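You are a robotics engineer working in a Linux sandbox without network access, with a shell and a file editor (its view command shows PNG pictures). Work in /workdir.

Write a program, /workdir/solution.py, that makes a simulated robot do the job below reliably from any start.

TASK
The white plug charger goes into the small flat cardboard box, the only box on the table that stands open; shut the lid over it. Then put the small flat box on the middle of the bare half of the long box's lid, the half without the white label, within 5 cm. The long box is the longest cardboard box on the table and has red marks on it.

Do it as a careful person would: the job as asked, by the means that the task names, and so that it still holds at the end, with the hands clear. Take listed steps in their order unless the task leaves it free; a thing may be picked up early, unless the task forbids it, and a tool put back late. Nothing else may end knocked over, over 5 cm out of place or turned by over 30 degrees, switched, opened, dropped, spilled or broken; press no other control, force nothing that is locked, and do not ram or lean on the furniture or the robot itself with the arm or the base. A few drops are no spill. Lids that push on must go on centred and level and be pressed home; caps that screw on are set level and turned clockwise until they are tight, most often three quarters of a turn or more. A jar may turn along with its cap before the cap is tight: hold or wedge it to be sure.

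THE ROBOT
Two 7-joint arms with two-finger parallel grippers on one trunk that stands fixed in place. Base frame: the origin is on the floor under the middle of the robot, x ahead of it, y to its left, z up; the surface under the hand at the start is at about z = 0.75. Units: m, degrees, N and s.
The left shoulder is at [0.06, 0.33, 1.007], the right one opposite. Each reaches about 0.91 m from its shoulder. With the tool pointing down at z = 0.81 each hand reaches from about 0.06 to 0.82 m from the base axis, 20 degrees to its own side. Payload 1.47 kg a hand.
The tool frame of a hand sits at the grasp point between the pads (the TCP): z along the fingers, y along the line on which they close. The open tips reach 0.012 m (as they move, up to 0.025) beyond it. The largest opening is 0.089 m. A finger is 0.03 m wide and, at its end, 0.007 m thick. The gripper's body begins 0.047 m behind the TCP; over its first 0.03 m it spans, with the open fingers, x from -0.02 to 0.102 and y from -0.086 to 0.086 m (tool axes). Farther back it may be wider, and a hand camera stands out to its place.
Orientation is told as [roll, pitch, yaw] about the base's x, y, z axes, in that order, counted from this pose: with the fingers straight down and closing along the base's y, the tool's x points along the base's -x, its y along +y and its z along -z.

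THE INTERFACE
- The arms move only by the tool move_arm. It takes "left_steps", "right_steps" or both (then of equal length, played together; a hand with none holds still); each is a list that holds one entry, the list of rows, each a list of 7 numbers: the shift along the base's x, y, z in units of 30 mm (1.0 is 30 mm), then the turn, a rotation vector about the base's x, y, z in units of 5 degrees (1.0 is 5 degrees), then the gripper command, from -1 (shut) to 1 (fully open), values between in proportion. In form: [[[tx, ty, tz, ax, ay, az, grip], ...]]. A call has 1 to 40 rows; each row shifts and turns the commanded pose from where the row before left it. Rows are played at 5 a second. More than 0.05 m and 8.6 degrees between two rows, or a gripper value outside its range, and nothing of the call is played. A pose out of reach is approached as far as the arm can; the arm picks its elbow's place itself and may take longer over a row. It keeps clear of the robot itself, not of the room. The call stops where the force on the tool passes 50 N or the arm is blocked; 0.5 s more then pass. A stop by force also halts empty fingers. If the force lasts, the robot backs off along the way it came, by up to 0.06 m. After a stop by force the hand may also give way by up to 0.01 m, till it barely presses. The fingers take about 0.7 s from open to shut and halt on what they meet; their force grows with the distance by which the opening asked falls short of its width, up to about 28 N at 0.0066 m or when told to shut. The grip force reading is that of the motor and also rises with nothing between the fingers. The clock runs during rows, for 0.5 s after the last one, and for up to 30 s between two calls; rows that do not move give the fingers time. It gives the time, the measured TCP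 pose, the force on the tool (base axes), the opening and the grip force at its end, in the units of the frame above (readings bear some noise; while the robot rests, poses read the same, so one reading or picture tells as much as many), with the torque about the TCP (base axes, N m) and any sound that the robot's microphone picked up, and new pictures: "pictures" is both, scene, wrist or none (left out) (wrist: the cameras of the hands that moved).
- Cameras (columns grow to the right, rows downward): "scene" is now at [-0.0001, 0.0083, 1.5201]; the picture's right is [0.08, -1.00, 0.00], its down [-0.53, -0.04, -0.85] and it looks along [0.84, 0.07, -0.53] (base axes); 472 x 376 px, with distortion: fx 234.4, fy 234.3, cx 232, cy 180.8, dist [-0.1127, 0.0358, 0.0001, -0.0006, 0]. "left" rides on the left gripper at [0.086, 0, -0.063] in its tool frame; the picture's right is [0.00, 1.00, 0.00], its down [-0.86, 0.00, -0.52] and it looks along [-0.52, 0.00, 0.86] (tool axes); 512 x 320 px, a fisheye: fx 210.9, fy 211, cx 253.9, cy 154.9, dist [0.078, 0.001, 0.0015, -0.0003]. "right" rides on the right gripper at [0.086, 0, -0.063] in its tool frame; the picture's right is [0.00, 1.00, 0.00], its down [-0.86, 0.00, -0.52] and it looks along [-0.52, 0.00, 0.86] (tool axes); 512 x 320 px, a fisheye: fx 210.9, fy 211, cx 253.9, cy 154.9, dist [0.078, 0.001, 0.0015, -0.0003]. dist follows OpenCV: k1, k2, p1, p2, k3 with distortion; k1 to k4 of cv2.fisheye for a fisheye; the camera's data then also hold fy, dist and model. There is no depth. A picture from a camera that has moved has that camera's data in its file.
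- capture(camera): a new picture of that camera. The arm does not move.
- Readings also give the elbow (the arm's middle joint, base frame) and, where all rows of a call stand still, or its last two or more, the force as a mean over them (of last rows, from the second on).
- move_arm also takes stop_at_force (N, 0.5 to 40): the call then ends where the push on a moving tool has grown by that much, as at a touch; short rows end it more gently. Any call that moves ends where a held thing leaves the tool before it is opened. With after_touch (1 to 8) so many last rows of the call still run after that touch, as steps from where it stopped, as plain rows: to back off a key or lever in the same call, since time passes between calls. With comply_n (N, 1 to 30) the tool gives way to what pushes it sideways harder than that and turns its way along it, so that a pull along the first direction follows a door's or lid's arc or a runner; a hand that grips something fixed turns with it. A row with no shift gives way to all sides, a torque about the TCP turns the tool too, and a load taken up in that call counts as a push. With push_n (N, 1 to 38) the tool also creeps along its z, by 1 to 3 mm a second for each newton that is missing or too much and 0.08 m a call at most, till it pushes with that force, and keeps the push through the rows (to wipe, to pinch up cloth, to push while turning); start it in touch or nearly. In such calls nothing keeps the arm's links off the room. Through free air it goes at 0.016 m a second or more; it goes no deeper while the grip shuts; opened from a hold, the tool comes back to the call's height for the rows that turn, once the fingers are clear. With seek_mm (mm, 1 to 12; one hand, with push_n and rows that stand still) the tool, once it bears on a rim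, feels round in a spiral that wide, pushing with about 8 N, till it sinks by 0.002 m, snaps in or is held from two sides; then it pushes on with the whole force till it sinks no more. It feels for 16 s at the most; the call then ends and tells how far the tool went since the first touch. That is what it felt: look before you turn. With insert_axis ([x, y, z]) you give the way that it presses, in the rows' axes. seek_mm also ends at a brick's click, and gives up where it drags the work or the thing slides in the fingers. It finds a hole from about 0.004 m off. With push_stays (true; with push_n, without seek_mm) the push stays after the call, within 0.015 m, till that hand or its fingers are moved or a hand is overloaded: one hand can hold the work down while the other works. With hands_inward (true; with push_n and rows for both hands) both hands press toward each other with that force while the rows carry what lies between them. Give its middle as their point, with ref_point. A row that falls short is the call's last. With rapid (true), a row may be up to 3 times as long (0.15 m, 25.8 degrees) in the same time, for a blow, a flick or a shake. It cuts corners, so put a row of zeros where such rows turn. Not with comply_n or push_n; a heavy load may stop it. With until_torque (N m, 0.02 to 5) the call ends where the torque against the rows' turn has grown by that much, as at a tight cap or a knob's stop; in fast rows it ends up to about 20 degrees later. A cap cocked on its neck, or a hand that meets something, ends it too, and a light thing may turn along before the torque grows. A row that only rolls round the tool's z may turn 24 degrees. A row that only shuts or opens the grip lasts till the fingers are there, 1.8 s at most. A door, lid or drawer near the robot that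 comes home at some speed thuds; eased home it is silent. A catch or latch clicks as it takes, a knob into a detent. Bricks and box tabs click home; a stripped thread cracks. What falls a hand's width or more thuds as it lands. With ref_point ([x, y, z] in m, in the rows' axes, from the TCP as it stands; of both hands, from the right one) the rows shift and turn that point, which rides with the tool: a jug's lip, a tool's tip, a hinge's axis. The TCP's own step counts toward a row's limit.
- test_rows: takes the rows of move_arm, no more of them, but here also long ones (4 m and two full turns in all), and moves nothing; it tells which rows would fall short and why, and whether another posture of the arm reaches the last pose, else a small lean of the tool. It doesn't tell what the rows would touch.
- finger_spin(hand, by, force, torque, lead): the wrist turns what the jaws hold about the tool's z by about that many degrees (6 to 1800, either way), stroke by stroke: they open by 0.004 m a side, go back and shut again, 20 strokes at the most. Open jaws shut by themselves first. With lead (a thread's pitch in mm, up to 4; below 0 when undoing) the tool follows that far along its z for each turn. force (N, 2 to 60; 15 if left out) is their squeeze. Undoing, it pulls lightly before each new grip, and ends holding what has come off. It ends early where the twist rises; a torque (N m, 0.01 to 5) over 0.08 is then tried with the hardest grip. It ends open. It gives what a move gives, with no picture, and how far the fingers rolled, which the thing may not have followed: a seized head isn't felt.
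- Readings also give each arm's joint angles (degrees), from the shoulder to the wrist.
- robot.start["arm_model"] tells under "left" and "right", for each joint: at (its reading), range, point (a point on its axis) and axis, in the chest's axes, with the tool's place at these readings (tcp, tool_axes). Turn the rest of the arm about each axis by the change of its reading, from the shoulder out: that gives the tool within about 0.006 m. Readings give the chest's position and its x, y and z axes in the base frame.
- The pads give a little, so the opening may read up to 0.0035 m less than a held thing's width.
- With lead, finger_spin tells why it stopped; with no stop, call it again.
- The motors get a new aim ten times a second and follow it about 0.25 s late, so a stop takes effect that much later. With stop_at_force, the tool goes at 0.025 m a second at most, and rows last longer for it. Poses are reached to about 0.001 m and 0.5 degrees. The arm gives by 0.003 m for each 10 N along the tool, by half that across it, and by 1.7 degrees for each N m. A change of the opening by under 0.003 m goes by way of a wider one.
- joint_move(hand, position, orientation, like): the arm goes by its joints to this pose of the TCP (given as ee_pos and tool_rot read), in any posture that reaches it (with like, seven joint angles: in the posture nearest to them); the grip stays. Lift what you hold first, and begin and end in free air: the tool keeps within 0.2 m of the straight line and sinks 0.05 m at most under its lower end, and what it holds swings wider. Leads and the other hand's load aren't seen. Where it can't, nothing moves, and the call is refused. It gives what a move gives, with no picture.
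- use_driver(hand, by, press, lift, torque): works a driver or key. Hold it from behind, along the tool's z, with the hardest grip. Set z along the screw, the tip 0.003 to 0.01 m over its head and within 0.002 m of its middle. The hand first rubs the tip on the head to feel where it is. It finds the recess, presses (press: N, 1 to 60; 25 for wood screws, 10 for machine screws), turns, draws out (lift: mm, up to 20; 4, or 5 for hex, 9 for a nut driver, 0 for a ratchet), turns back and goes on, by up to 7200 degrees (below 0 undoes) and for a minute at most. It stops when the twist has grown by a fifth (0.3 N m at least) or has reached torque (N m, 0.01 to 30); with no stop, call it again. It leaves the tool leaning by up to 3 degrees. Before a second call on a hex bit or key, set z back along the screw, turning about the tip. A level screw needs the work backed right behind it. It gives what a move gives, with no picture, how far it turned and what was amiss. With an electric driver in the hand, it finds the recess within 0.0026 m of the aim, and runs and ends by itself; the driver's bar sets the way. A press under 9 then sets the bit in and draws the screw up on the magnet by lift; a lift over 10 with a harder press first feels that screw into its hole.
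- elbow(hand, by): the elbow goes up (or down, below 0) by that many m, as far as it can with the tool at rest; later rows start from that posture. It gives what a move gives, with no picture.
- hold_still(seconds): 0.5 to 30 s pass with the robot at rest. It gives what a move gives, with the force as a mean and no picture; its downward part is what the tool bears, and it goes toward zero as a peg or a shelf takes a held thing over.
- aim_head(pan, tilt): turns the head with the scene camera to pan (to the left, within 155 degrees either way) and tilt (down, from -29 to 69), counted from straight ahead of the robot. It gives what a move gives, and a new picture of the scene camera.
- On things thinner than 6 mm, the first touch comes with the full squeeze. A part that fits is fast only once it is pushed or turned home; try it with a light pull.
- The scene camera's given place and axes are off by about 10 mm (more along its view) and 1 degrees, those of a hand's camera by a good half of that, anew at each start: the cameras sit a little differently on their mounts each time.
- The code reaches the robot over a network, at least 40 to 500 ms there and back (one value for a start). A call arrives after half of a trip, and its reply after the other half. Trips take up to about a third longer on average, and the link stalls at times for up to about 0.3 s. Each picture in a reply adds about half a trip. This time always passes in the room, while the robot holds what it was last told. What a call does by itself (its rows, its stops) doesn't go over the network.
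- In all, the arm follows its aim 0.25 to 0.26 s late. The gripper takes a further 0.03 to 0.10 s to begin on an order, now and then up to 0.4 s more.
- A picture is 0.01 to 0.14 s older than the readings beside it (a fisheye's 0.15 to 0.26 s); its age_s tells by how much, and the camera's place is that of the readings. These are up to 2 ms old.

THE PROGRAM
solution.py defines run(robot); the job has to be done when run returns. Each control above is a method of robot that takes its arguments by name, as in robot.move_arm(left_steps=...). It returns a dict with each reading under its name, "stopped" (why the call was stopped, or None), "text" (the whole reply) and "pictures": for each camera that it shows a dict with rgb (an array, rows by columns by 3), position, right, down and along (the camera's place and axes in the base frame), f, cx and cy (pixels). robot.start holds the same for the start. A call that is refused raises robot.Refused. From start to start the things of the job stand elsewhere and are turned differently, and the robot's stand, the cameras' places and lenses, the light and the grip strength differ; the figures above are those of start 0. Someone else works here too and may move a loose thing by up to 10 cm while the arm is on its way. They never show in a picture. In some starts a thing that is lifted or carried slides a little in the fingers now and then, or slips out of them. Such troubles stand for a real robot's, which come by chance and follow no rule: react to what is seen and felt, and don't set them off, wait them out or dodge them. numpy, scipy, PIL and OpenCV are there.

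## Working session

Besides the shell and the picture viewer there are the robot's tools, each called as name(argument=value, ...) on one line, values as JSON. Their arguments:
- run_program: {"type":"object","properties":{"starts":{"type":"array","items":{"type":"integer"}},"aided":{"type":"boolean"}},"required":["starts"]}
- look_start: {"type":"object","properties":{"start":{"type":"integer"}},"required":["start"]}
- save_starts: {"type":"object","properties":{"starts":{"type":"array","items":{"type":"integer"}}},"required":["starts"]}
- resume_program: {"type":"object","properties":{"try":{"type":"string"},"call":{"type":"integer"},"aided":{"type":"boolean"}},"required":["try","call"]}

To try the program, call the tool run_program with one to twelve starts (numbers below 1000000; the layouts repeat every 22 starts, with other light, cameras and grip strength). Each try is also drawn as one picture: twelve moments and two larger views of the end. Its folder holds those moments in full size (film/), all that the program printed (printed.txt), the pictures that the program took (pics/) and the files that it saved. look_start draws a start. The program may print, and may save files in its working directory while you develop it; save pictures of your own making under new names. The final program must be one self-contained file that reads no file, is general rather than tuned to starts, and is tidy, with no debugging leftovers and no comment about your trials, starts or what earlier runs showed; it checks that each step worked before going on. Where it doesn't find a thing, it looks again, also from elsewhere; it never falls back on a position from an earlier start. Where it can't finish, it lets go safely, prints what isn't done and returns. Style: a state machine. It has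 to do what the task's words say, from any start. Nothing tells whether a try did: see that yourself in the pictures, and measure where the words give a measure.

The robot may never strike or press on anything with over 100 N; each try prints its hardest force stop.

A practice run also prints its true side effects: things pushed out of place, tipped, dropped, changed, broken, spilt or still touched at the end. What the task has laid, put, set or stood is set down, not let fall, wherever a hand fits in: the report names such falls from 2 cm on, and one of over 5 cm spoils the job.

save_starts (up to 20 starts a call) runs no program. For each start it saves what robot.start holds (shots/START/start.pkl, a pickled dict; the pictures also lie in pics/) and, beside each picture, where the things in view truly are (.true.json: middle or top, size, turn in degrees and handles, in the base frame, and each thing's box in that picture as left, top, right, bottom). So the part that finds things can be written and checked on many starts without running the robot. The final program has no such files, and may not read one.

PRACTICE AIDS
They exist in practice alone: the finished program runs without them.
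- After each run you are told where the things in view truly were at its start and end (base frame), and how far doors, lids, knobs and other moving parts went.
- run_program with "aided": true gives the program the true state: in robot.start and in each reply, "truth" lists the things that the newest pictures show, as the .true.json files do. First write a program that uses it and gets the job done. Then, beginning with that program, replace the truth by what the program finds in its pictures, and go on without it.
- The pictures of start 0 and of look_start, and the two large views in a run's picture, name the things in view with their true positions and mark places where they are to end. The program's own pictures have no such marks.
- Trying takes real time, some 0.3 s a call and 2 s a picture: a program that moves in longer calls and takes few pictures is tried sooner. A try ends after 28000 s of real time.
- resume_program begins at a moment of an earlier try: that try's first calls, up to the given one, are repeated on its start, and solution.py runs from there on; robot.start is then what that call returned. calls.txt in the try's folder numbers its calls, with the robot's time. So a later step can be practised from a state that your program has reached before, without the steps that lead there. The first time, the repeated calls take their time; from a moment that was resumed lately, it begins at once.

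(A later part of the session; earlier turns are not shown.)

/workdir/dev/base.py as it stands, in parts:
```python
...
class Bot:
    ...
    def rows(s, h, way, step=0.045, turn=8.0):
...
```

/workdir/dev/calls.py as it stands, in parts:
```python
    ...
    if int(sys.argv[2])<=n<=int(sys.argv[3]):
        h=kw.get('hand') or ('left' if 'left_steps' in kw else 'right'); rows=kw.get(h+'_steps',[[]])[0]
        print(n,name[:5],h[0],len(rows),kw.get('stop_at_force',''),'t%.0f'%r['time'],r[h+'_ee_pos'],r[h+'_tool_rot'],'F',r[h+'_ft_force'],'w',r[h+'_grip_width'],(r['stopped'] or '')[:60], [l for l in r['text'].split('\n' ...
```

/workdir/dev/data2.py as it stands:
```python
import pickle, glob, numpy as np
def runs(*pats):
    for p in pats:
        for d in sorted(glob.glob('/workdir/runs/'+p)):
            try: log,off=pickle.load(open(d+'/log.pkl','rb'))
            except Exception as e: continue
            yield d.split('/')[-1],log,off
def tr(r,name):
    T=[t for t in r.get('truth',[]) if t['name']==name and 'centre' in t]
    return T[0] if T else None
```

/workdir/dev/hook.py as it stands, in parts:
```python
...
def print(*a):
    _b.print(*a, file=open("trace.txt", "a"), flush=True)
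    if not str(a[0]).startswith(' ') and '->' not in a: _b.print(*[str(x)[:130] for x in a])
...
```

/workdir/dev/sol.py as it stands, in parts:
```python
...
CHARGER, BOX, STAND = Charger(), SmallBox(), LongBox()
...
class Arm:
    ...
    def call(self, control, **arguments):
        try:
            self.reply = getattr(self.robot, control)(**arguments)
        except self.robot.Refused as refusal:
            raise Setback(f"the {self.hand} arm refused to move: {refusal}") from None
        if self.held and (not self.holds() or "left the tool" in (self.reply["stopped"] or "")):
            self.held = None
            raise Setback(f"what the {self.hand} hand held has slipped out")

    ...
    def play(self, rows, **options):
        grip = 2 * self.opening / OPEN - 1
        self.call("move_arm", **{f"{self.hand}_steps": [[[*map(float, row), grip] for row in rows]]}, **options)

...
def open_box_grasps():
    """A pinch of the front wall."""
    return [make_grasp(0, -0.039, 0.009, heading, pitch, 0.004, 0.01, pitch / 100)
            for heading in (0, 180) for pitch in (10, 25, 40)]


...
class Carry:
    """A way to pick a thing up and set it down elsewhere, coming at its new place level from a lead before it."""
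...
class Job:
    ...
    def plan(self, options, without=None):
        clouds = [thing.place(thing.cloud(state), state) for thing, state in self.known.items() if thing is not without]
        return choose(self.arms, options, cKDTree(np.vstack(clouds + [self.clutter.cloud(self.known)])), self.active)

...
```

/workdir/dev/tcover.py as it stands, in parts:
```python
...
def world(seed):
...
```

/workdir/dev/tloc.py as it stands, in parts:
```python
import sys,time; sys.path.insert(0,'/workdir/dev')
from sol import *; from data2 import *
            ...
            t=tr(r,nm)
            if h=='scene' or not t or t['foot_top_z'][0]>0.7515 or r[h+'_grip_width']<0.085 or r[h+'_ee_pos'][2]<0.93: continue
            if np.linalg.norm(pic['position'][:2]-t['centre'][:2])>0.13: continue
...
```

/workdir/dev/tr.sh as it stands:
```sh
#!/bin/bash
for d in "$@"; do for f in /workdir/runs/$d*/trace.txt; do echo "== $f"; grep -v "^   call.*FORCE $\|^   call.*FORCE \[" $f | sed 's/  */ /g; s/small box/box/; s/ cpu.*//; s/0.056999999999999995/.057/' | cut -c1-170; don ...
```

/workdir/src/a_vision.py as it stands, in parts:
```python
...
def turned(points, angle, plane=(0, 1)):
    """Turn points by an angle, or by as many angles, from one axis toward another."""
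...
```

run_program(starts=[10,4,7,22,23,24,25,26], aided=true)

```text
start 10: the program ran to its end; ended at 399 s after 163 calls; force stops 0; side effects: none; picture: runs/012_start10/film.png
truly, at the start (base frame, m): plug charger middle [0.804, -0.285, 0.762], turned 57.0 degrees; small flat box top [0.523, -0.204, 0.753], turned -90.0 degrees; small flat box lid middle [0.566, -0.204, 0.828], turned to 95.0 degrees (shut 0.0, open 170.0); small flat box middle [0.523, -0.204, 0.767], turned -90.0 degrees; bare front half of the long box lid top [0.881, 0.163, 0.831], turned -95.0 degrees
truly, at the end (base frame, m): small flat box top [0.886, 0.162, 0.834], turned -4.0 degrees; small flat box lid middle [0.886, 0.158, 0.865], turned to -0.0 degrees (shut 0.0, open 170.0); small flat box middle [0.886, 0.162, 0.848], turned -4.0 degrees; bare front half of the long box lid top [0.881, 0.163, 0.831], turned -95.0 degrees; free end of the full spare tape roll middle [0.424, 0.539, 0.984], turned to 0.0 degrees (shut -10.0, open 178.0); full spare tape roll middle [0.41, 0.6, 0.984], turned -90.0 degrees; twelve volt two amp adapter box lid middle [0.2, 0.614, 1.008], turned to -0.0 degrees (shut 0.0, open 170.0); twelve volt two amp adapter box middle [0.2, 0.61, 0.984], turned -87.0 degrees
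truly, parts that move: small flat box lid turns from 0 (shut) to 170 (open) degrees: 95 at the start, -0 to 95 on the way, -0 at the end; free end of the full spare tape roll turns from -10 (shut) to 178 (open) degrees: 0 at the start, 0 to 0 on the way, 0 at the end; twelve volt two amp adapter box lid turns from 0 (shut) to 170 (open) degrees: -0 at the start, -0 to -0 on the way, -0 at the end; free end of the packing tape roll turns from -10 (shut) to 178 (open) degrees: 0 at the start, 0 to 0 on the way, 0 at the end; gashed adapter box lid turns from 0 (shut) to 170 (open) degrees: -0 at the start, -0 to -0 on the way, -0 at the end; flat adapter box lid turns from 0 (shut) to 170 (open) degrees: -0 at the start, -0 to -0 on the way, -0 at the end; long box lid turns from 0 (shut) to 170 (open) degrees: -0 at the start, -0 to -0 on the way, -0 at the end; small carton back long flap turns from 0 (shut) to 170 (open) degrees: 0 at the start, 0 to 0 on the way, 0 at the end
PACK: what the right hand held has slipped out
PACK: what the right hand held has slipped out
PACK: what the right hand held has slipped out
The job is done.

start 4: the program ran to its end; ended at 238 s after 96 calls; force stops 0; side effects: none; picture: runs/012_start4/film.png
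truly, at the start (base frame, m): plug charger middle [0.51, -0.353, 0.762], turned -155.0 degrees; small flat box lid middle [0.469, -0.074, 0.828], turned to 95.0 degrees (shut 0.0, open 170.0); small flat box middle [0.511, -0.07, 0.767], turned 96.0 degrees; bare front half of the long box lid top [0.881, 0.163, 0.831], turned -95.0 degrees; free end of the packing tape roll middle [0.574, -0.441, 0.774], turned to 0.0 degrees (shut -10.0, open 178.0); packing tape roll middle [0.593, -0.5, 0.774], turned -90.0 degrees
truly, at the end (base frame, m): small flat box top [0.884, 0.162, 0.834], turned -5.0 degrees; small flat box lid middle [0.884, 0.159, 0.865], turned to 0.1 degrees (shut 0.0, open 170.0); small flat box middle [0.884, 0.162, 0.848], turned -5.0 degrees; bare front half of the long box lid top [0.881, 0.163, 0.831], turned -95.0 degrees; free end of the full spare tape roll middle [0.424, 0.539, 0.984], turned to 0.0 degrees (shut -10.0, open 178.0); full spare tape roll middle [0.41, 0.6, 0.984], turned -90.0 degrees; free end of the packing tape roll middle [0.574, -0.441, 0.774], turned to 0.0 degrees (shut -10.0, open 178.0); twelve volt two amp adapter box lid middle [0.2, 0.614, 1.008], turned to -0.0 degrees (shut 0.0, open 170.0); twelve volt two amp adapter box middle [0.2, 0.61, 0.984], turned -87.0 degrees; packing tape roll middle [0.593, -0.5, 0.774], turned -90.0 degrees
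truly, parts that move: small flat box lid turns from 0 (shut) to 170 (open) degrees: 95 at the start, -0 to 95 on the way, 0.1 at the end; free end of the packing tape roll turns from -10 (shut) to 178 (open) degrees: 0 at the start, 0 to 0 on the way, 0 at the end; free end of the full spare tape roll turns from -10 (shut) to 178 (open) degrees: 0 at the start, 0 to 0 on the way, 0 at the end; twelve volt two amp adapter box lid turns from 0 (shut) to 170 (open) degrees: -0 at the start, -0 to -0 on the way, -0 at the end; flat adapter box lid turns from 0 (shut) to 170 (open) degrees: -0 at the start, -0 to -0 on the way, -0 at the end; gashed adapter box lid turns from 0 (shut) to 170 (open) degrees: -0 at the start, -0 to -0 on the way, -0 at the end; long box lid turns from 0 (shut) to 170 (open) degrees: -0 at the start, -0 to -0 on the way, -0 at the end; small carton back long flap turns from 0 (shut) to 170 (open) degrees: 0 at the start, 0 to 0 on the way, 0 at the end
The job is done.

start 7: the program ran to its end; ended at 257 s after 98 calls; force stops 0; side effects: none; picture: runs/012_start7/film.png
truly, at the start (base frame, m): plug charger middle [0.602, -0.331, 0.762], turned 14.0 degrees; small flat box top [0.648, 0.096, 0.753], turned 179.0 degrees; small flat box lid middle [0.647, 0.053, 0.828], turned to 95.0 degrees (shut 0.0, open 170.0); small flat box middle [0.648, 0.096, 0.767], turned 179.0 degrees; bare front half of the long box lid top [0.831, 0.213, 0.831], turned -95.0 degrees; long box lid middle [0.896, 0.204, 0.829], turned to -0.0 degrees (shut 0.0, open 170.0); long box middle [0.896, 0.207, 0.789], turned -95.0 degrees; small carton back long flap middle [0.961, 0.304, 0.809], turned to 0.0 degrees (shut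 0.0, open 170.0); small carton middle [0.949, 0.364, 0.789], turned 11.0 degrees
truly, at the end (base frame, m): small flat box top [0.835, 0.211, 0.834], turned -4.0 degrees; small flat box lid middle [0.835, 0.208, 0.865], turned to 0.1 degrees (shut 0.0, open 170.0); small flat box middle [0.835, 0.211, 0.848], turned -4.0 degrees; bare front half of the long box lid top [0.831, 0.213, 0.831], turned -95.0 degrees; free end of the full spare tape roll middle [0.374, 0.589, 0.984], turned to 0.0 degrees (shut -10.0, open 178.0); full spare tape roll middle [0.36, 0.65, 0.984], turned -90.0 degrees
truly, parts that move: small flat box lid turns from 0 (shut) to 170 (open) degrees: 95 at the start, -0 to 95 on the way, 0.1 at the end; long box lid turns from 0 (shut) to 170 (open) degrees: -0 at the start, -0 to -0 on the way, -0 at the end; small carton back long flap turns from 0 (shut) to 170 (open) degrees: 0 at the start, 0 to 0 on the way, 0 at the end; free end of the full spare tape roll turns from -10 (shut) to 178 (open) degrees: 0 at the start, 0 to 0 on the way, 0 at the end; flat adapter box lid turns from 0 (shut) to 170 (open) degrees: -0 at the start, -0 to -0 on the way, -0 at the end; gashed adapter box lid turns from 0 (shut) to 170 (open) degrees: -0 at the start, -0 to -0 on the way, -0 at the end; small carton left end flap turns from 0 (shut) to 170 (open) degrees: 0 at the start, 0 to 0 on the way, 0 at the end; small carton front long flap turns from 0 (shut) to 170 (open) degrees: -0 at the start, -0 to -0 on the way, -0 at the end
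The job is done.

start 22: the program ran to its end; ended at 203 s after 61 calls; force stops 0; side effects: none; picture: runs/012_start22/film.png
truly, at the start (base frame, m): plug charger middle [0.839, -0.347, 0.762], turned 135.0 degrees; small flat box top [0.729, -0.095, 0.753], turned 85.0 degrees; small flat box lid middle [0.687, -0.092, 0.828], turned to 95.0 degrees (shut 0.0, open 170.0); small flat box middle [0.729, -0.095, 0.767], turned 85.0 degrees; bare front half of the long box lid top [0.881, 0.163, 0.831], turned -95.0 degrees; free end of the full spare tape roll middle [0.424, 0.539, 0.984], turned to 0.0 degrees (shut -10.0, open 178.0)
truly, at the end (base frame, m): plug charger middle [0.839, -0.347, 0.762], turned 135.0 degrees; small flat box top [0.711, -0.04, 0.753], turned 95.0 degrees; small flat box lid middle [0.669, -0.043, 0.828], turned to 95.0 degrees (shut 0.0, open 170.0); small flat box middle [0.711, -0.04, 0.767], turned 95.0 degrees; bare front half of the long box lid top [0.881, 0.163, 0.831], turned -95.0 degrees; free end of the packing tape roll middle [0.731, -0.562, 0.774], turned to 0.0 degrees (shut -10.0, open 178.0); free end of the full spare tape roll middle [0.424, 0.539, 0.984], turned to 0.0 degrees (shut -10.0, open 178.0); gashed adapter box lid middle [0.936, -0.101, 0.798], turned to -0.0 degrees (shut 0.0, open 170.0); packing tape roll middle [0.75, -0.621, 0.774], turned -90.0 degrees; gashed adapter box middle [0.935, -0.105, 0.774], turned -92.0 degrees; full spare tape roll middle [0.41, 0.6, 0.984], turned -90.0 degrees; twelve volt two amp adapter box lid middle [0.2, 0.614, 1.008], turned to -0.0 degrees (shut 0.0, open 170.0); twelve volt two amp adapter box middle [0.2, 0.61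, 0.984], turned -87.0 degrees; flat adapter box lid middle [0.937, 0.016, 0.798], turned to -0.0 degrees (shut 0.0, open 170.0); flat adapter box middle [0.937, 0.012, 0.774], turned -92.0 degrees
truly, parts that move: small flat box lid turns from 0 (shut) to 170 (open) degrees: 95 at the start, 95 to 95 on the way, 95 at the end; free end of the full spare tape roll turns from -10 (shut) to 178 (open) degrees: 0 at the start, 0 to 0 on the way, 0 at the end; twelve volt two amp adapter box lid turns from 0 (shut) to 170 (open) degrees: -0 at the start, -0 to -0 on the way, -0 at the end; gashed adapter box lid turns from 0 (shut) to 170 (open) degrees: -0 at the start, -0 to -0 on the way, -0 at the end; flat adapter box lid turns from 0 (shut) to 170 (open) degrees: -0 at the start, -0 to -0 on the way, -0 at the end; long box lid turns from 0 (shut) to 170 (open) degrees: -0 at the start, -0 to -0 on the way, -0 at the end; free end of the packing tape roll turns from -10 (shut) to 178 (open) degrees: 0 at the start, 0 to 0 on the way, 0 at the end; small carton back long flap turns from 0 (shut) to 170 (open) degrees: 0 at the start, 0 to 0 on the way, 0 at the end
MOVE_BOX: the small box has moved
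MOVE_BOX: no hand can reach the small box
MOVE_BOX: no hand can reach the small box
MOVE_BOX: no hand can reach the small box
MOVE_BOX: no hand can reach the small box
MOVE_BOX: no hand can reach the small box
MOVE_BOX: no hand can reach the small box
MOVE_BOX: no hand can reach the small box
Not done: the charger is not in the small box; the lid is not shut; the small box is not on the long box.

start 23: the program ran to its end; ended at 172 s after 71 calls; force stops 0; side effects: none; picture: runs/012_start23/film.png
truly, at the start (base frame, m): plug charger middle [0.725, -0.1, 0.762], turned 180.0 degrees; small flat box top [0.544, 0.089, 0.753], turned 4.0 degrees; small flat box lid middle [0.541, 0.131, 0.828], turned to 95.0 degrees (shut 0.0, open 170.0); small flat box middle [0.544, 0.089, 0.767], turned 4.0 degrees; bare front half of the long box lid top [0.881, 0.163, 0.831], turned -95.0 degrees; free end of the full spare tape roll middle [0.424, 0.539, 0.984], turned to 0.0 degrees (shut -10.0, open 178.0); full spare tape roll middle [0.41, 0.6, 0.984], turned -90.0 degrees; twelve volt two amp adapter box middle [0.2, 0.61, 0.984], turned -87.0 degrees; free end of the packing tape roll middle [0.731, -0.375, 0.774], turned to 0.0 degrees (shut -10.0, open 178.0)
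truly, at the end (base frame, m): small flat box top [0.889, 0.162, 0.834], turned -4.0 degrees; small flat box lid middle [0.888, 0.159, 0.865], turned to 0.1 degrees (shut 0.0, open 170.0); small flat box middle [0.889, 0.162, 0.848], turned -4.0 degrees; bare front half of the long box lid top [0.881, 0.163, 0.831], turned -95.0 degrees; free end of the full spare tape roll middle [0.424, 0.539, 0.984], turned to 0.0 degrees (shut -10.0, open 178.0); full spare tape roll middle [0.41, 0.6, 0.984], turned -90.0 degrees; twelve volt two amp adapter box middle [0.2, 0.61, 0.984], turned -87.0 degrees
truly, parts that move: small flat box lid turns from 0 (shut) to 170 (open) degrees: 95 at the start, -0 to 95 on the way, 0.1 at the end; free end of the full spare tape roll turns from -10 (shut) to 178 (open) degrees: 0 at the start, 0 to 0 on the way, 0 at the end; free end of the packing tape roll turns from -10 (shut) to 178 (open) degrees: 0 at the start, 0 to 0 on the way, 0 at the end; gashed adapter box lid turns from 0 (shut) to 170 (open) degrees: -0 at the start, -0 to -0 on the way, -0 at the end; flat adapter box lid turns from 0 (shut) to 170 (open) degrees: -0 at the start, -0 to -0 on the way, -0 at the end; long box lid turns from 0 (shut) to 170 (open) degrees: -0 at the start, -0 to -0 on the way, -0 at the end; small carton left end flap turns from 0 (shut) to 170 (open) degrees: 0 at the start, 0 to 0 on the way, 0 at the end; small carton back long flap turns from 0 (shut) to 170 (open) degrees: 0 at the start, 0 to 0 on the way, 0 at the end
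The job is done.

start 24: the program ran to its end; ended at 267 s after 115 calls; force stops 0; side effects: none; picture: runs/012_start24/film.png
truly, at the start (base frame, m): plug charger middle [0.572, -0.284, 0.762], turned 113.0 degrees; small flat box top [0.655, -0.026, 0.753], turned 5.0 degrees; small flat box lid middle [0.651, 0.016, 0.828], turned to 95.0 degrees (shut 0.0, open 170.0); small flat box middle [0.655, -0.026, 0.767], turned 5.0 degrees; bare front half of the long box lid top [0.831, 0.163, 0.831], turned -95.0 degrees; free end of the full spare tape roll middle [0.374, 0.539, 0.984], turned to 0.0 degrees (shut -10.0, open 178.0); full spare tape roll middle [0.36, 0.6, 0.984], turned -90.0 degrees
truly, at the end (base frame, m): small flat box top [0.837, 0.163, 0.834], turned -5.0 degrees; small flat box lid middle [0.837, 0.16, 0.865], turned to 0.0 degrees (shut 0.0, open 170.0); small flat box middle [0.837, 0.163, 0.848], turned -5.0 degrees; bare front half of the long box lid top [0.831, 0.163, 0.831], turned -95.0 degrees
truly, parts that move: small flat box lid turns from 0 (shut) to 170 (open) degrees: 95 at the start, -0 to 95 on the way, 0 at the end; free end of the full spare tape roll turns from -10 (shut) to 178 (open) degrees: 0 at the start, 0 to 0 on the way, 0 at the end; gashed adapter box lid turns from 0 (shut) to 170 (open) degrees: -0 at the start, -0 to -0 on the way, -0 at the end; flat adapter box lid turns from 0 (shut) to 170 (open) degrees: -0 at the start, -0 to -0 on the way, -0 at the end; long box lid turns from 0 (shut) to 170 (open) degrees: -0 at the start, -0 to -0 on the way, -0 at the end; free end of the packing tape roll turns from -10 (shut) to 178 (open) degrees: 0 at the start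, 0 to 0 on the way, 0 at the end; small carton left end flap turns from 0 (shut) to 170 (open) degrees: 0 at the start, 0 to 0 on the way, 0 at the end; small carton back long flap turns from 0 (shut) to 170 (open) degrees: 0 at the start, 0 to 0 on the way, 0 at the end
PACK: what the right hand held has slipped out
PACK: what the right hand held has slipped out
The job is done.

start 25: the program ran to its end; ended at 218 s after 94 calls; force stops 0; side effects: none; picture: runs/012_start25/film.png
truly, at the start (base frame, m): plug charger middle [0.729, -0.067, 0.762], turned 79.0 degrees; small flat box top [0.55, 0.13, 0.753], turned 87.0 degrees; small flat box lid middle [0.507, 0.132, 0.828], turned to 95.0 degrees (shut 0.0, open 170.0); small flat box middle [0.55, 0.13, 0.767], turned 87.0 degrees; bare front half of the long box lid top [0.881, 0.163, 0.831], turned -95.0 degrees; free end of the full spare tape roll middle [0.424, 0.54, 0.984], turned to 0.0 degrees (shut -10.0, open 178.0); full spare tape roll middle [0.41, 0.6, 0.984], turned -90.0 degrees; twelve volt two amp adapter box lid middle [0.2, 0.614, 1.008], turned to -0.0 degrees (shut 0.0, open 170.0); twelve volt two amp adapter box middle [0.2, 0.61, 0.984], turned -87.0 degrees
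truly, at the end (base frame, m): small flat box top [0.885, 0.161, 0.834], turned -5.0 degrees; small flat box lid middle [0.885, 0.158, 0.865], turned to 0.1 degrees (shut 0.0, open 170.0); small flat box middle [0.885, 0.161, 0.848], turned -5.0 degrees; bare front half of the long box lid top [0.881, 0.163, 0.831], turned -95.0 degrees; free end of the full spare tape roll middle [0.424, 0.54, 0.984], turned to 0.0 degrees (shut -10.0, open 178.0); full spare tape roll middle [0.41, 0.6, 0.984], turned -90.0 degrees
truly, parts that move: small flat box lid turns from 0 (shut) to 170 (open) degrees: 95 at the start, -0 to 95 on the way, 0.1 at the end; free end of the full spare tape roll turns from -10 (shut) to 178 (open) degrees: 0 at the start, 0 to 0 on the way, 0 at the end; twelve volt two amp adapter box lid turns from 0 (shut) to 170 (open) degrees: -0 at the start, -0 to -0 on the way, -0 at the end; gashed adapter box lid turns from 0 (shut) to 170 (open) degrees: -0 at the start, -0 to -0 on the way, -0 at the end; free end of the packing tape roll turns from -10 (shut) to 178 (open) degrees: 0 at the start, 0 to 0 on the way, 0 at the end; flat adapter box lid turns from 0 (shut) to 170 (open) degrees: -0 at the start, -0 to -0 on the way, -0 at the end; long box lid turns from 0 (shut) to 170 (open) degrees: -0 at the start, -0 to -0 on the way, -0 at the end; small carton left end flap turns from 0 (shut) to 170 (open) degrees: 0 at the start, 0 to 0 on the way, 0 at the end
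The job is done.

start 26: the program ran to its end; ended at 342 s after 127 calls; force stops 0; side effects: none; picture: runs/012_start26/film.png
truly, at the start (base frame, m): plug charger middle [0.51, -0.353, 0.762], turned -155.0 degrees; small flat box lid middle [0.469, -0.074, 0.828], turned to 95.0 degrees (shut 0.0, open 170.0); small flat box middle [0.511, -0.07, 0.767], turned 96.0 degrees; bare front half of the long box lid top [0.881, 0.163, 0.831], turned -95.0 degrees; free end of the packing tape roll middle [0.574, -0.441, 0.774], turned to 0.0 degrees (shut -10.0, open 178.0)
truly, at the end (base frame, m): small flat box top [0.886, 0.162, 0.834], turned -5.0 degrees; small flat box lid middle [0.886, 0.159, 0.865], turned to 0.1 degrees (shut 0.0, open 170.0); small flat box middle [0.886, 0.162, 0.848], turned -5.0 degrees; bare front half of the long box lid top [0.881, 0.163, 0.831], turned -95.0 degrees; free end of the full spare tape roll middle [0.424, 0.539, 0.984], turned to 0.0 degrees (shut -10.0, open 178.0); full spare tape roll middle [0.41, 0.6, 0.984], turned -90.0 degrees; free end of the packing tape roll middle [0.574, -0.441, 0.774], turned to 0.0 degrees (shut -10.0, open 178.0); packing tape roll middle [0.593, -0.5, 0.774], turned -90.0 degrees
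truly, parts that move: small flat box lid turns from 0 (shut) to 170 (open) degrees: 95 at the start, -0 to 96.2 on the way, 0.1 at the end; free end of the packing tape roll turns from -10 (shut) to 178 (open) degrees: 0 at the start, 0 to 0 on the way, 0 at the end; free end of the full spare tape roll turns from -10 (shut) to 178 (open) degrees: 0 at the start, 0 to 0 on the way, 0 at the end; twelve volt two amp adapter box lid turns from 0 (shut) to 170 (open) degrees: -0 at the start, -0 to -0 on the way, -0 at the end; flat adapter box lid turns from 0 (shut) to 170 (open) degrees: -0 at the start, -0 to -0 on the way, -0 at the end; gashed adapter box lid turns from 0 (shut) to 170 (open) degrees: -0 at the start, -0 to -0 on the way, -0 at the end; long box lid turns from 0 (shut) to 170 (open) degrees: -0 at the start, -0 to -0 on the way, -0 at the end; small carton back long flap turns from 0 (shut) to 170 (open) degrees: 0 at the start, 0 to 0 on the way, 0 at the end
MOVE_BOX: the small box is no longer in sight
STACK: the small box has moved
The job is done.
```

```bash
cd /workdir && cat > dev/events.py <<'E'
import sys; sys.path.insert(0,'/workdir/dev')
from data2 import *
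for name,log,off in runs(*sys.argv[1:]):
    last={}; held=None
    for n,nm,kw,r in log:
        h=kw.get('hand') or ('left' if 'left_steps' in kw else 'right'); rows=kw.get(h+'_steps',[[]])[0]; w=r[h+'_grip_width']; shut=bool(rows) and rows[-1][6]==-1
        if shut and w>0.001 and not held: held=(n,r['time'],w,r[h+'_ee_pos'],r[h+'_tool_rot'][1],r[h+'_finger_force']); rel=None
        elif held and shut and (w<0.001 or 'left the tool' in (r['stopped'] or '')):
            t=tr(r,'plug charger' if 0.02<held[2]<0.05 else 'small flat box')
            print(name,'SLIP call',n,'+%d'%(n-held[0]),'dt %.1f'%(r['time']-held[1]),'w',held[2],'F',held[5],'pitch',held[4],'at',np.round(r[h+'_ee_pos'],3),(r['stopped'] or '')[:22],'->',t and (t['centre'],t['yaw'],t['tilt'])); held=None
        elif held and not shut and nm=='move_arm': held=None
        for k in ('plug charger','small flat box','long box'):
            t=tr(r,k)
            if t:
                if k in last and not held and not last[k][1] and np.linalg.norm(np.subtract(t['centre'],last[k][0]['centre']))>0.008 and n-last[k][2]<3:
                    print(name,'MOVED',k,'call',n,last[k][0]['centre'],last[k][0]['yaw'],'->',t['centre'],t['yaw'],t['tilt'],'hand %.2f'%np.linalg.norm(np.subtract(r[h+'_ee_pos'],last[k][0]['centre'])))
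                last[k]=(t,bool(held),n)
E
python3 dev/events.py '009*' '010*' '011*' '012*' | cut -c1-190; dev/tr.sh 012_start22 | head -22 | cut -c1-140;  dev/tr.sh 012_start10 | grep -i "plan\|slipped\|TIP\|grasp" | cut -c1-120
```

```text
010_start3 MOVED small flat box call 13 [0.55, 0.13, 0.767] 87.0 -> [0.545, 0.215, 0.767] 104.0 0 hand 0.07
010_start5 SLIP call 18 +2 dt 5.1 w 0.0362 F 23.2 pitch 34.8 at [ 0.698 -0.106  0.853] stopped in row 11 (rig -> ([0.704, -0.144, 0.762], 120.0, 0)
011_start10 SLIP call 19 +1 dt 1.9 w 0.0359 F 24.3 pitch 40.0 at [ 0.798 -0.295  0.852]  -> ([0.878, -0.312, 0.768], -7.0, 90)
012_start10 SLIP call 20 +1 dt 2.2 w 0.0357 F 24.5 pitch 40.2 at [ 0.797 -0.294  0.852] stopped in row 6 (righ -> ([0.822, -0.279, 0.762], 35.0, 0)
012_start10 SLIP call 42 +1 dt 2.3 w 0.036 F 24.4 pitch 40.1 at [ 0.812 -0.285  0.876] stopped in row 8 (righ -> ([0.836, -0.273, 0.762], 19.0, 0)
012_start10 SLIP call 89 +2 dt 4.5 w 0.036 F 25.0 pitch 35.1 at [ 0.65  -0.303  0.802] stopped in row 11 (rig -> ([0.739, -0.284, 0.762], 31.0, 0)
012_start22 MOVED small flat box call 14 [0.729, -0.095, 0.767] 85.0 -> [0.711, -0.04, 0.767] 95.0 0 hand 0.08
012_start24 SLIP call 20 +2 dt 4.0 w 0.0359 F 27.8 pitch 35.1 at [ 0.62  -0.21   0.802]  -> ([0.606, -0.201, 0.762], 109.0, 0)
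012_start24 SLIP call 42 +2 dt 3.3 w 0.0361 F 28.2 pitch 35.2 at [ 0.633 -0.17   0.802]  -> ([0.634, -0.155, 0.762], 107.0, 0)
012_start26 MOVED small flat box call 14 [0.511, -0.07, 0.767] 96.0 -> [0.499, 0.003, 0.767] 109.0 0 hand 0.07
== /workdir/runs/012_start22/trace.txt
SURVEY -> FIND_BOX call 4 t 8
 see 6 box [ 0.726 -0.094 85.809 94.157] err -3.1 1.4 0.8 sh 0.91
FIND_BOX -> FIND_CHARGER call 6 t 15
 see 8 charger [ 0.836 -0.345 136.272 0. ] err -2.7 1.6 1.3 sh 1.00
FIND_CHARGER -> PACK call 8 t 20
 plan 288 0.9s None
 plan 192 0.4s ('right', ((180, 35, .057), 0.02, [0.84, -0.35, 0.75, 136.27, 0.0]), [17.0, 39.0, -12.0, 73.0, -27.0, 49.0, 67.0])
PACK -> MOVE_BOX call 8 t 20
 plan 1152 7.8s ('right', ((0, 40, 0.024), 0.155, [0.62, 0.06, 0.75, 0.0, 94.16]), [-14.0, 55.0, 34.0, 52.0, 13.0, 71.0, -84.0])
 see 10 box [ 0.727 -0.097 85.749 94.683] err -1.8 -2.5 0.7 sh 0.91
 see 13 box [ 0.727 -0.097 85.788 93.851] err -2.2 -2.0 0.8 sh 0.68
 see 15 box [ 0.709 -0.042 95.527 93.298] err -2.1 -2.0 0.5 sh 0.60
MOVE_BOX: the box has moved
SURVEY -> FIND_BOX call 20 t 66
 see 23 box [ 0.708 -0.038 95.651 94.018] err -3.0 1.7 0.7 sh 0.94
FIND_BOX -> FIND_CHARGER call 23 t 73
 see 25 charger [ 0.836 -0.345 136.17 0. ] err -2.7 2.4 1.2 sh 1.00
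FIND_CHARGER -> PACK call 25 t 77
 plan 288 0.8s None
 plan 192 0.4s ('right', ((180, 35, .057), 0.02, [0.84, -0.34, 0.75, 136.17, 0.0]), [17.0, 39.0, -12.0, 73.0, -27.0, 49.0, 67.0])
PACK -> MOVE_BOX call 25 t 77
 plan 288 1.2s ('right', ((0, 40, 0.047), 0.07, [0.52, -0.2, 0.75, -0.43, 0.0]), [-36.0, 41.0, 36.0, 78.0, 18.0, 51.0, -
 grasp 19 0.0357 24.5
PACK: what the right hand held has slipped out
 plan 288 1.4s ('right', ((0, 40, 0.047), 0.1, [0.52, -0.2, 0.75, -0.41, 0.0]), [-17.0, 27.0, 16.0, 96.0, 36.0, 31.0, -6
 grasp 41 0.036 24.4
PACK: what the right hand held has slipped out
 plan 288 0.9s None
 plan 192 0.4s ('right', ((0, 35, .057), 0.02, [0.84, -0.27, 0.75, 19.79, 0.0]), [-6.0, 26.0, 9.0, 98.0, 18.0, 25.0, -34
 plan 1152 1.1s ('right', ((180, 10, 0.024), 0.02, [0.5, -0.08, 0.75, 330.0, 94.14]), [1.0, -8.0, 2.0, 127.0, 12.0, 61.0
 grasp 63 0.0028 21.5
 plan 288 1.4s ('right', ((0, 35, .057), 0.02, [0.5, -0.08, 0.75, 59.82, 0.0]), [22.0, 28.0, -25.0, 96.0, 43.0, 31.0, -4
 grasp 87 0.036 25.0
PACK: what the right hand held has slipped out
 plan 288 0.9s ('right', ((0, 35, .057), 0.02, [0.5, -0.08, 0.75, 59.62, 0.0]), [10.0, 12.0, -14.0, 114.0, 45.0, 32.0, -
 grasp 110 0.0359 24.5
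 plan 36 0.4s ('right', (90, 0), [34.0, 22.0, 1.0, 86.0, -0.0, 72.0, -25.0])
 plan 768 1.0s ('left', ((0, 38, 0.089), 0.02, [0.89, 0.16, 0.83, 355.75, 0.0]), [40.0, -4.0, 3.0, 137.0, -42.0, 13.0, 5
 grasp 150 0.0813 25.0
```

```bash
cd /workdir && cat > dev/slides.py <<'E'
import sys; sys.path.insert(0,'/workdir/dev')
from data2 import *; from sol import turned
for name,log,off in runs(*sys.argv[1:]):
    held=None; out=[]
    for n,nm,kw,r in log:
        h=kw.get('hand') or ('left' if 'left_steps' in kw else 'right'); rows=kw.get(h+'_steps',[[]])[0]; w=r[h+'_grip_width']; shut=bool(rows) and rows[-1][6]==-1
        if shut and w>0.001:
            k=held[0] if held else 'plug charger' if 0.02<w<0.05 else 'small flat box'; t=tr(r,k)
            if not t: continue
            rel=turned(np.subtract(t['centre'],r[h+'_ee_pos']),-r[h+'_tool_rot'][2]-180)*1000
            if not held: held=(k,rel,r['time']); prev=rel*0; out.append('| %s%.0f@%d'%(k[0],w*1000,n))
            d=rel-held[1]
            if np.abs(d-prev).max()>2.5: out.append('+%.0fs(%d,%d,%d;%d)'%(r['time']-held[2],*d,t['tilt'])); prev=d
        else:
            if held and shut: out.append('OUT')
            held=None
    print(name[:3]+'/'+name[9:],*out)
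E
python3 dev/slides.py '009*' '010*' '011*' '012*'; dev/tr.sh 012_start22 | sed -n 23,26p;  dev/tr.sh 012_start26 | grep -B3 -A1 "moved\|sight" | cut -c1-120; cat dev/why.py | head -40
```

```text
009/2 | p36@15 | s82@53 +4s(2,0,-21;0) +20s(2,0,-18;0) | s82@81 +1s(2,0,-12;6) +24s(4,0,-15;9) +26s(0,0,-13;1) | s82@110
010/0 | s3@28 | p36@50 | s82@95 | s81@115
010/3 | s3@47 | p36@69 | s82@107
010/5 | p36@16 OUT | p36@35 | s82@75
010/6 | s62@16 +2s(0,0,-20;0) +4s(30,-104,-20;0) +6s(94,-168,-19;0) +8s(94,-171,-20;0) +11s(94,-169,-9;0) +14s(93,-170,0;0) | p36@36 | s81@74
011/1 | p36@18 | s82@65
011/10 | p36@18 OUT
011/4
011/7 | s3@20 | p36@45 | s82@85
011/8 | p36@18 | s82@58
011/9 | p36@18 | s82@58
012/10 | p36@19 OUT | p36@41 OUT | s3@63 | p36@87 OUT | p36@110 | s81@150
012/22
012/23 | p36@18 | s82@58
012/24 | p36@18 OUT | p36@40 +2s(3,0,-18;2) OUT | p36@62 | s82@102
012/25 | s3@17 | p36@41 | s82@81
012/26 | s3@34 +14s(0,0,-8;0) | p36@58 | s82@114
012/4 | s3@18 | p36@43 | s81@83
012/7 | s3@21 | p36@45 | s82@85
 plan 1536 2.5s None
MOVE_BOX: no hand can reach the box
SURVEY -> FIND_BOX call 27 t 85
 see 29 box [ 0.708 -0.039 95.549 94.286] err -3.0 1.4 0.5 sh 0.95
 see 10 box [ 0.509 -0.069 95.256 94.722] err -1.5 1.2 -0.7 sh 0.94
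 see 13 box [ 0.51 -0.068 95.237 95.174] err -1.3 1.7 -0.8 sh 0.82
 see 15 box None sh 0.12
MOVE_BOX: the box is no longer in sight
SURVEY -> FIND_BOX call 20 t 49
--
 plan 768 1.2s ('left', ((180, 38, 0.089), 0.02, [0.88, 0.16, 0.83, 174.87, 0.0]), [83.0, 1.0, -40.0, 127.0, -50.0, 34.0
 see 92 box [ 0.561 -0.001 180.086 -0.084] err -1.4 -2.3 -179.9 sh 0.83
 see 94 box [ 0.56 0. 359.864 -0.149] err -1.6 -0.5 -0.1 sh 0.69
STACK: the box has moved
SURVEY -> FIND_BOX call 99 t 266
from sol import *
def why_ik(arm, route):
    c=arm.chain; out=[]
    for n in range(1,len(route)+1):
        s,q=c.rate(np.array(route)[None,:n])
        if not np.isfinite(s[0]): return 'fails at key %d %s'%(n-1,np.round(route[n-1],2).tolist())+(' from q0 %s'%np.degrees(q0).round().tolist() if n>1 else '')
        q0=q[0]
    return 'ok %.1f %s'%(s[0],np.degrees(q0).round().tolist())
def why_clear(job,way,without):
    cl={th.name:th.place(th.cloud(st),st) for th,st in job.known.items() if th is not without}; cl['clutter']=job.clutter.cloud(job.known); P=way.poses(); out=[]
    for k,c in cl.items():
        t=cKDTree(c); r=[clearance(P[i:i+2],gripper(way.opening),attitude,t) for i in range(len(P)-1)]
        out.append('%s %.0f@%d/%.0f'%(k,min(r)*1000,np.argmin(r)+1,way.clearance(t)*1000))
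    return out
```

```bash
cd /workdir && cat > dev/tmap.py <<'E'
from tcover import *
import sol
def feas(job,th,st,grasps):
    job.known={th:st}
    opts=[Carry(th,st,st,g,0.02,0,0,0.02) for g in grasps]
    return job.plan(opts,without=th) is not None
def run(th,grasps,form,xs,ys,yaws):
    job,stand,l=world(0); c=job.clutter; c.count[np.hypot(c.x-l[6],c.y-l[7])<.064]=0
    for x in xs[::-1]:
        print('x%.2f'%x,' '.join(''.join('.' if feas(job,th,np.array([x,y,.75,yaw,form]),grasps) else 'X' for yaw in yaws) for y in ys[::-1]),flush=True)
if __name__=='__main__':
    run(BOX,open_box_grasps(),95,np.array([.44,.6,.68,.72,.76]),np.arange(-.3,.25,.09),np.arange(0,360,30))
E
cd dev; time OMP_NUM_THREADS=1 python3 tmap.py
```

```text
x0.76 ..XX........ ..XXX....... ...XX....... ...X........ ...XX....... ...XX....... ...X........
x0.72 ...X........ ...X........ ...X........ ............ ............ ...X........ ...X........
x0.68 ............ ............ ............ ............ ............ ............ ............
x0.60 .....XX...X. ............ ............ ............ ............ ............ ............
x0.44 .....X...... ............ ............ ............ ............ ............ ............
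real	0m45.576s
user	0m44.945s
sys	0m0.612s
```

```bash
cd /workdir && python3 - <<'E'
import sys; sys.path.insert(0,'/workdir/dev')
from data2 import *; import cv2
def get(pat,n):
    name,log,off=next(runs(pat)); r=log[n-1][3]; h=next(iter(r['pictures'])); im=r['pictures'][h]['rgb'][...,::-1]; return (255*(im/255)**0.55).astype(np.uint8)
ims=[cv2.resize(get(*a)[y:y+220,x:x+250],None,fx=2,fy=2,interpolation=cv2.INTER_CUBIC) for a,x,y in ((('012_start22',15),130,60),(('012_start26',13),170,40),(('012_start26',94),130,40))]
cv2.imwrite('/tmp/m.png',np.hstack(ims))
E
```

```text
(no output)
```

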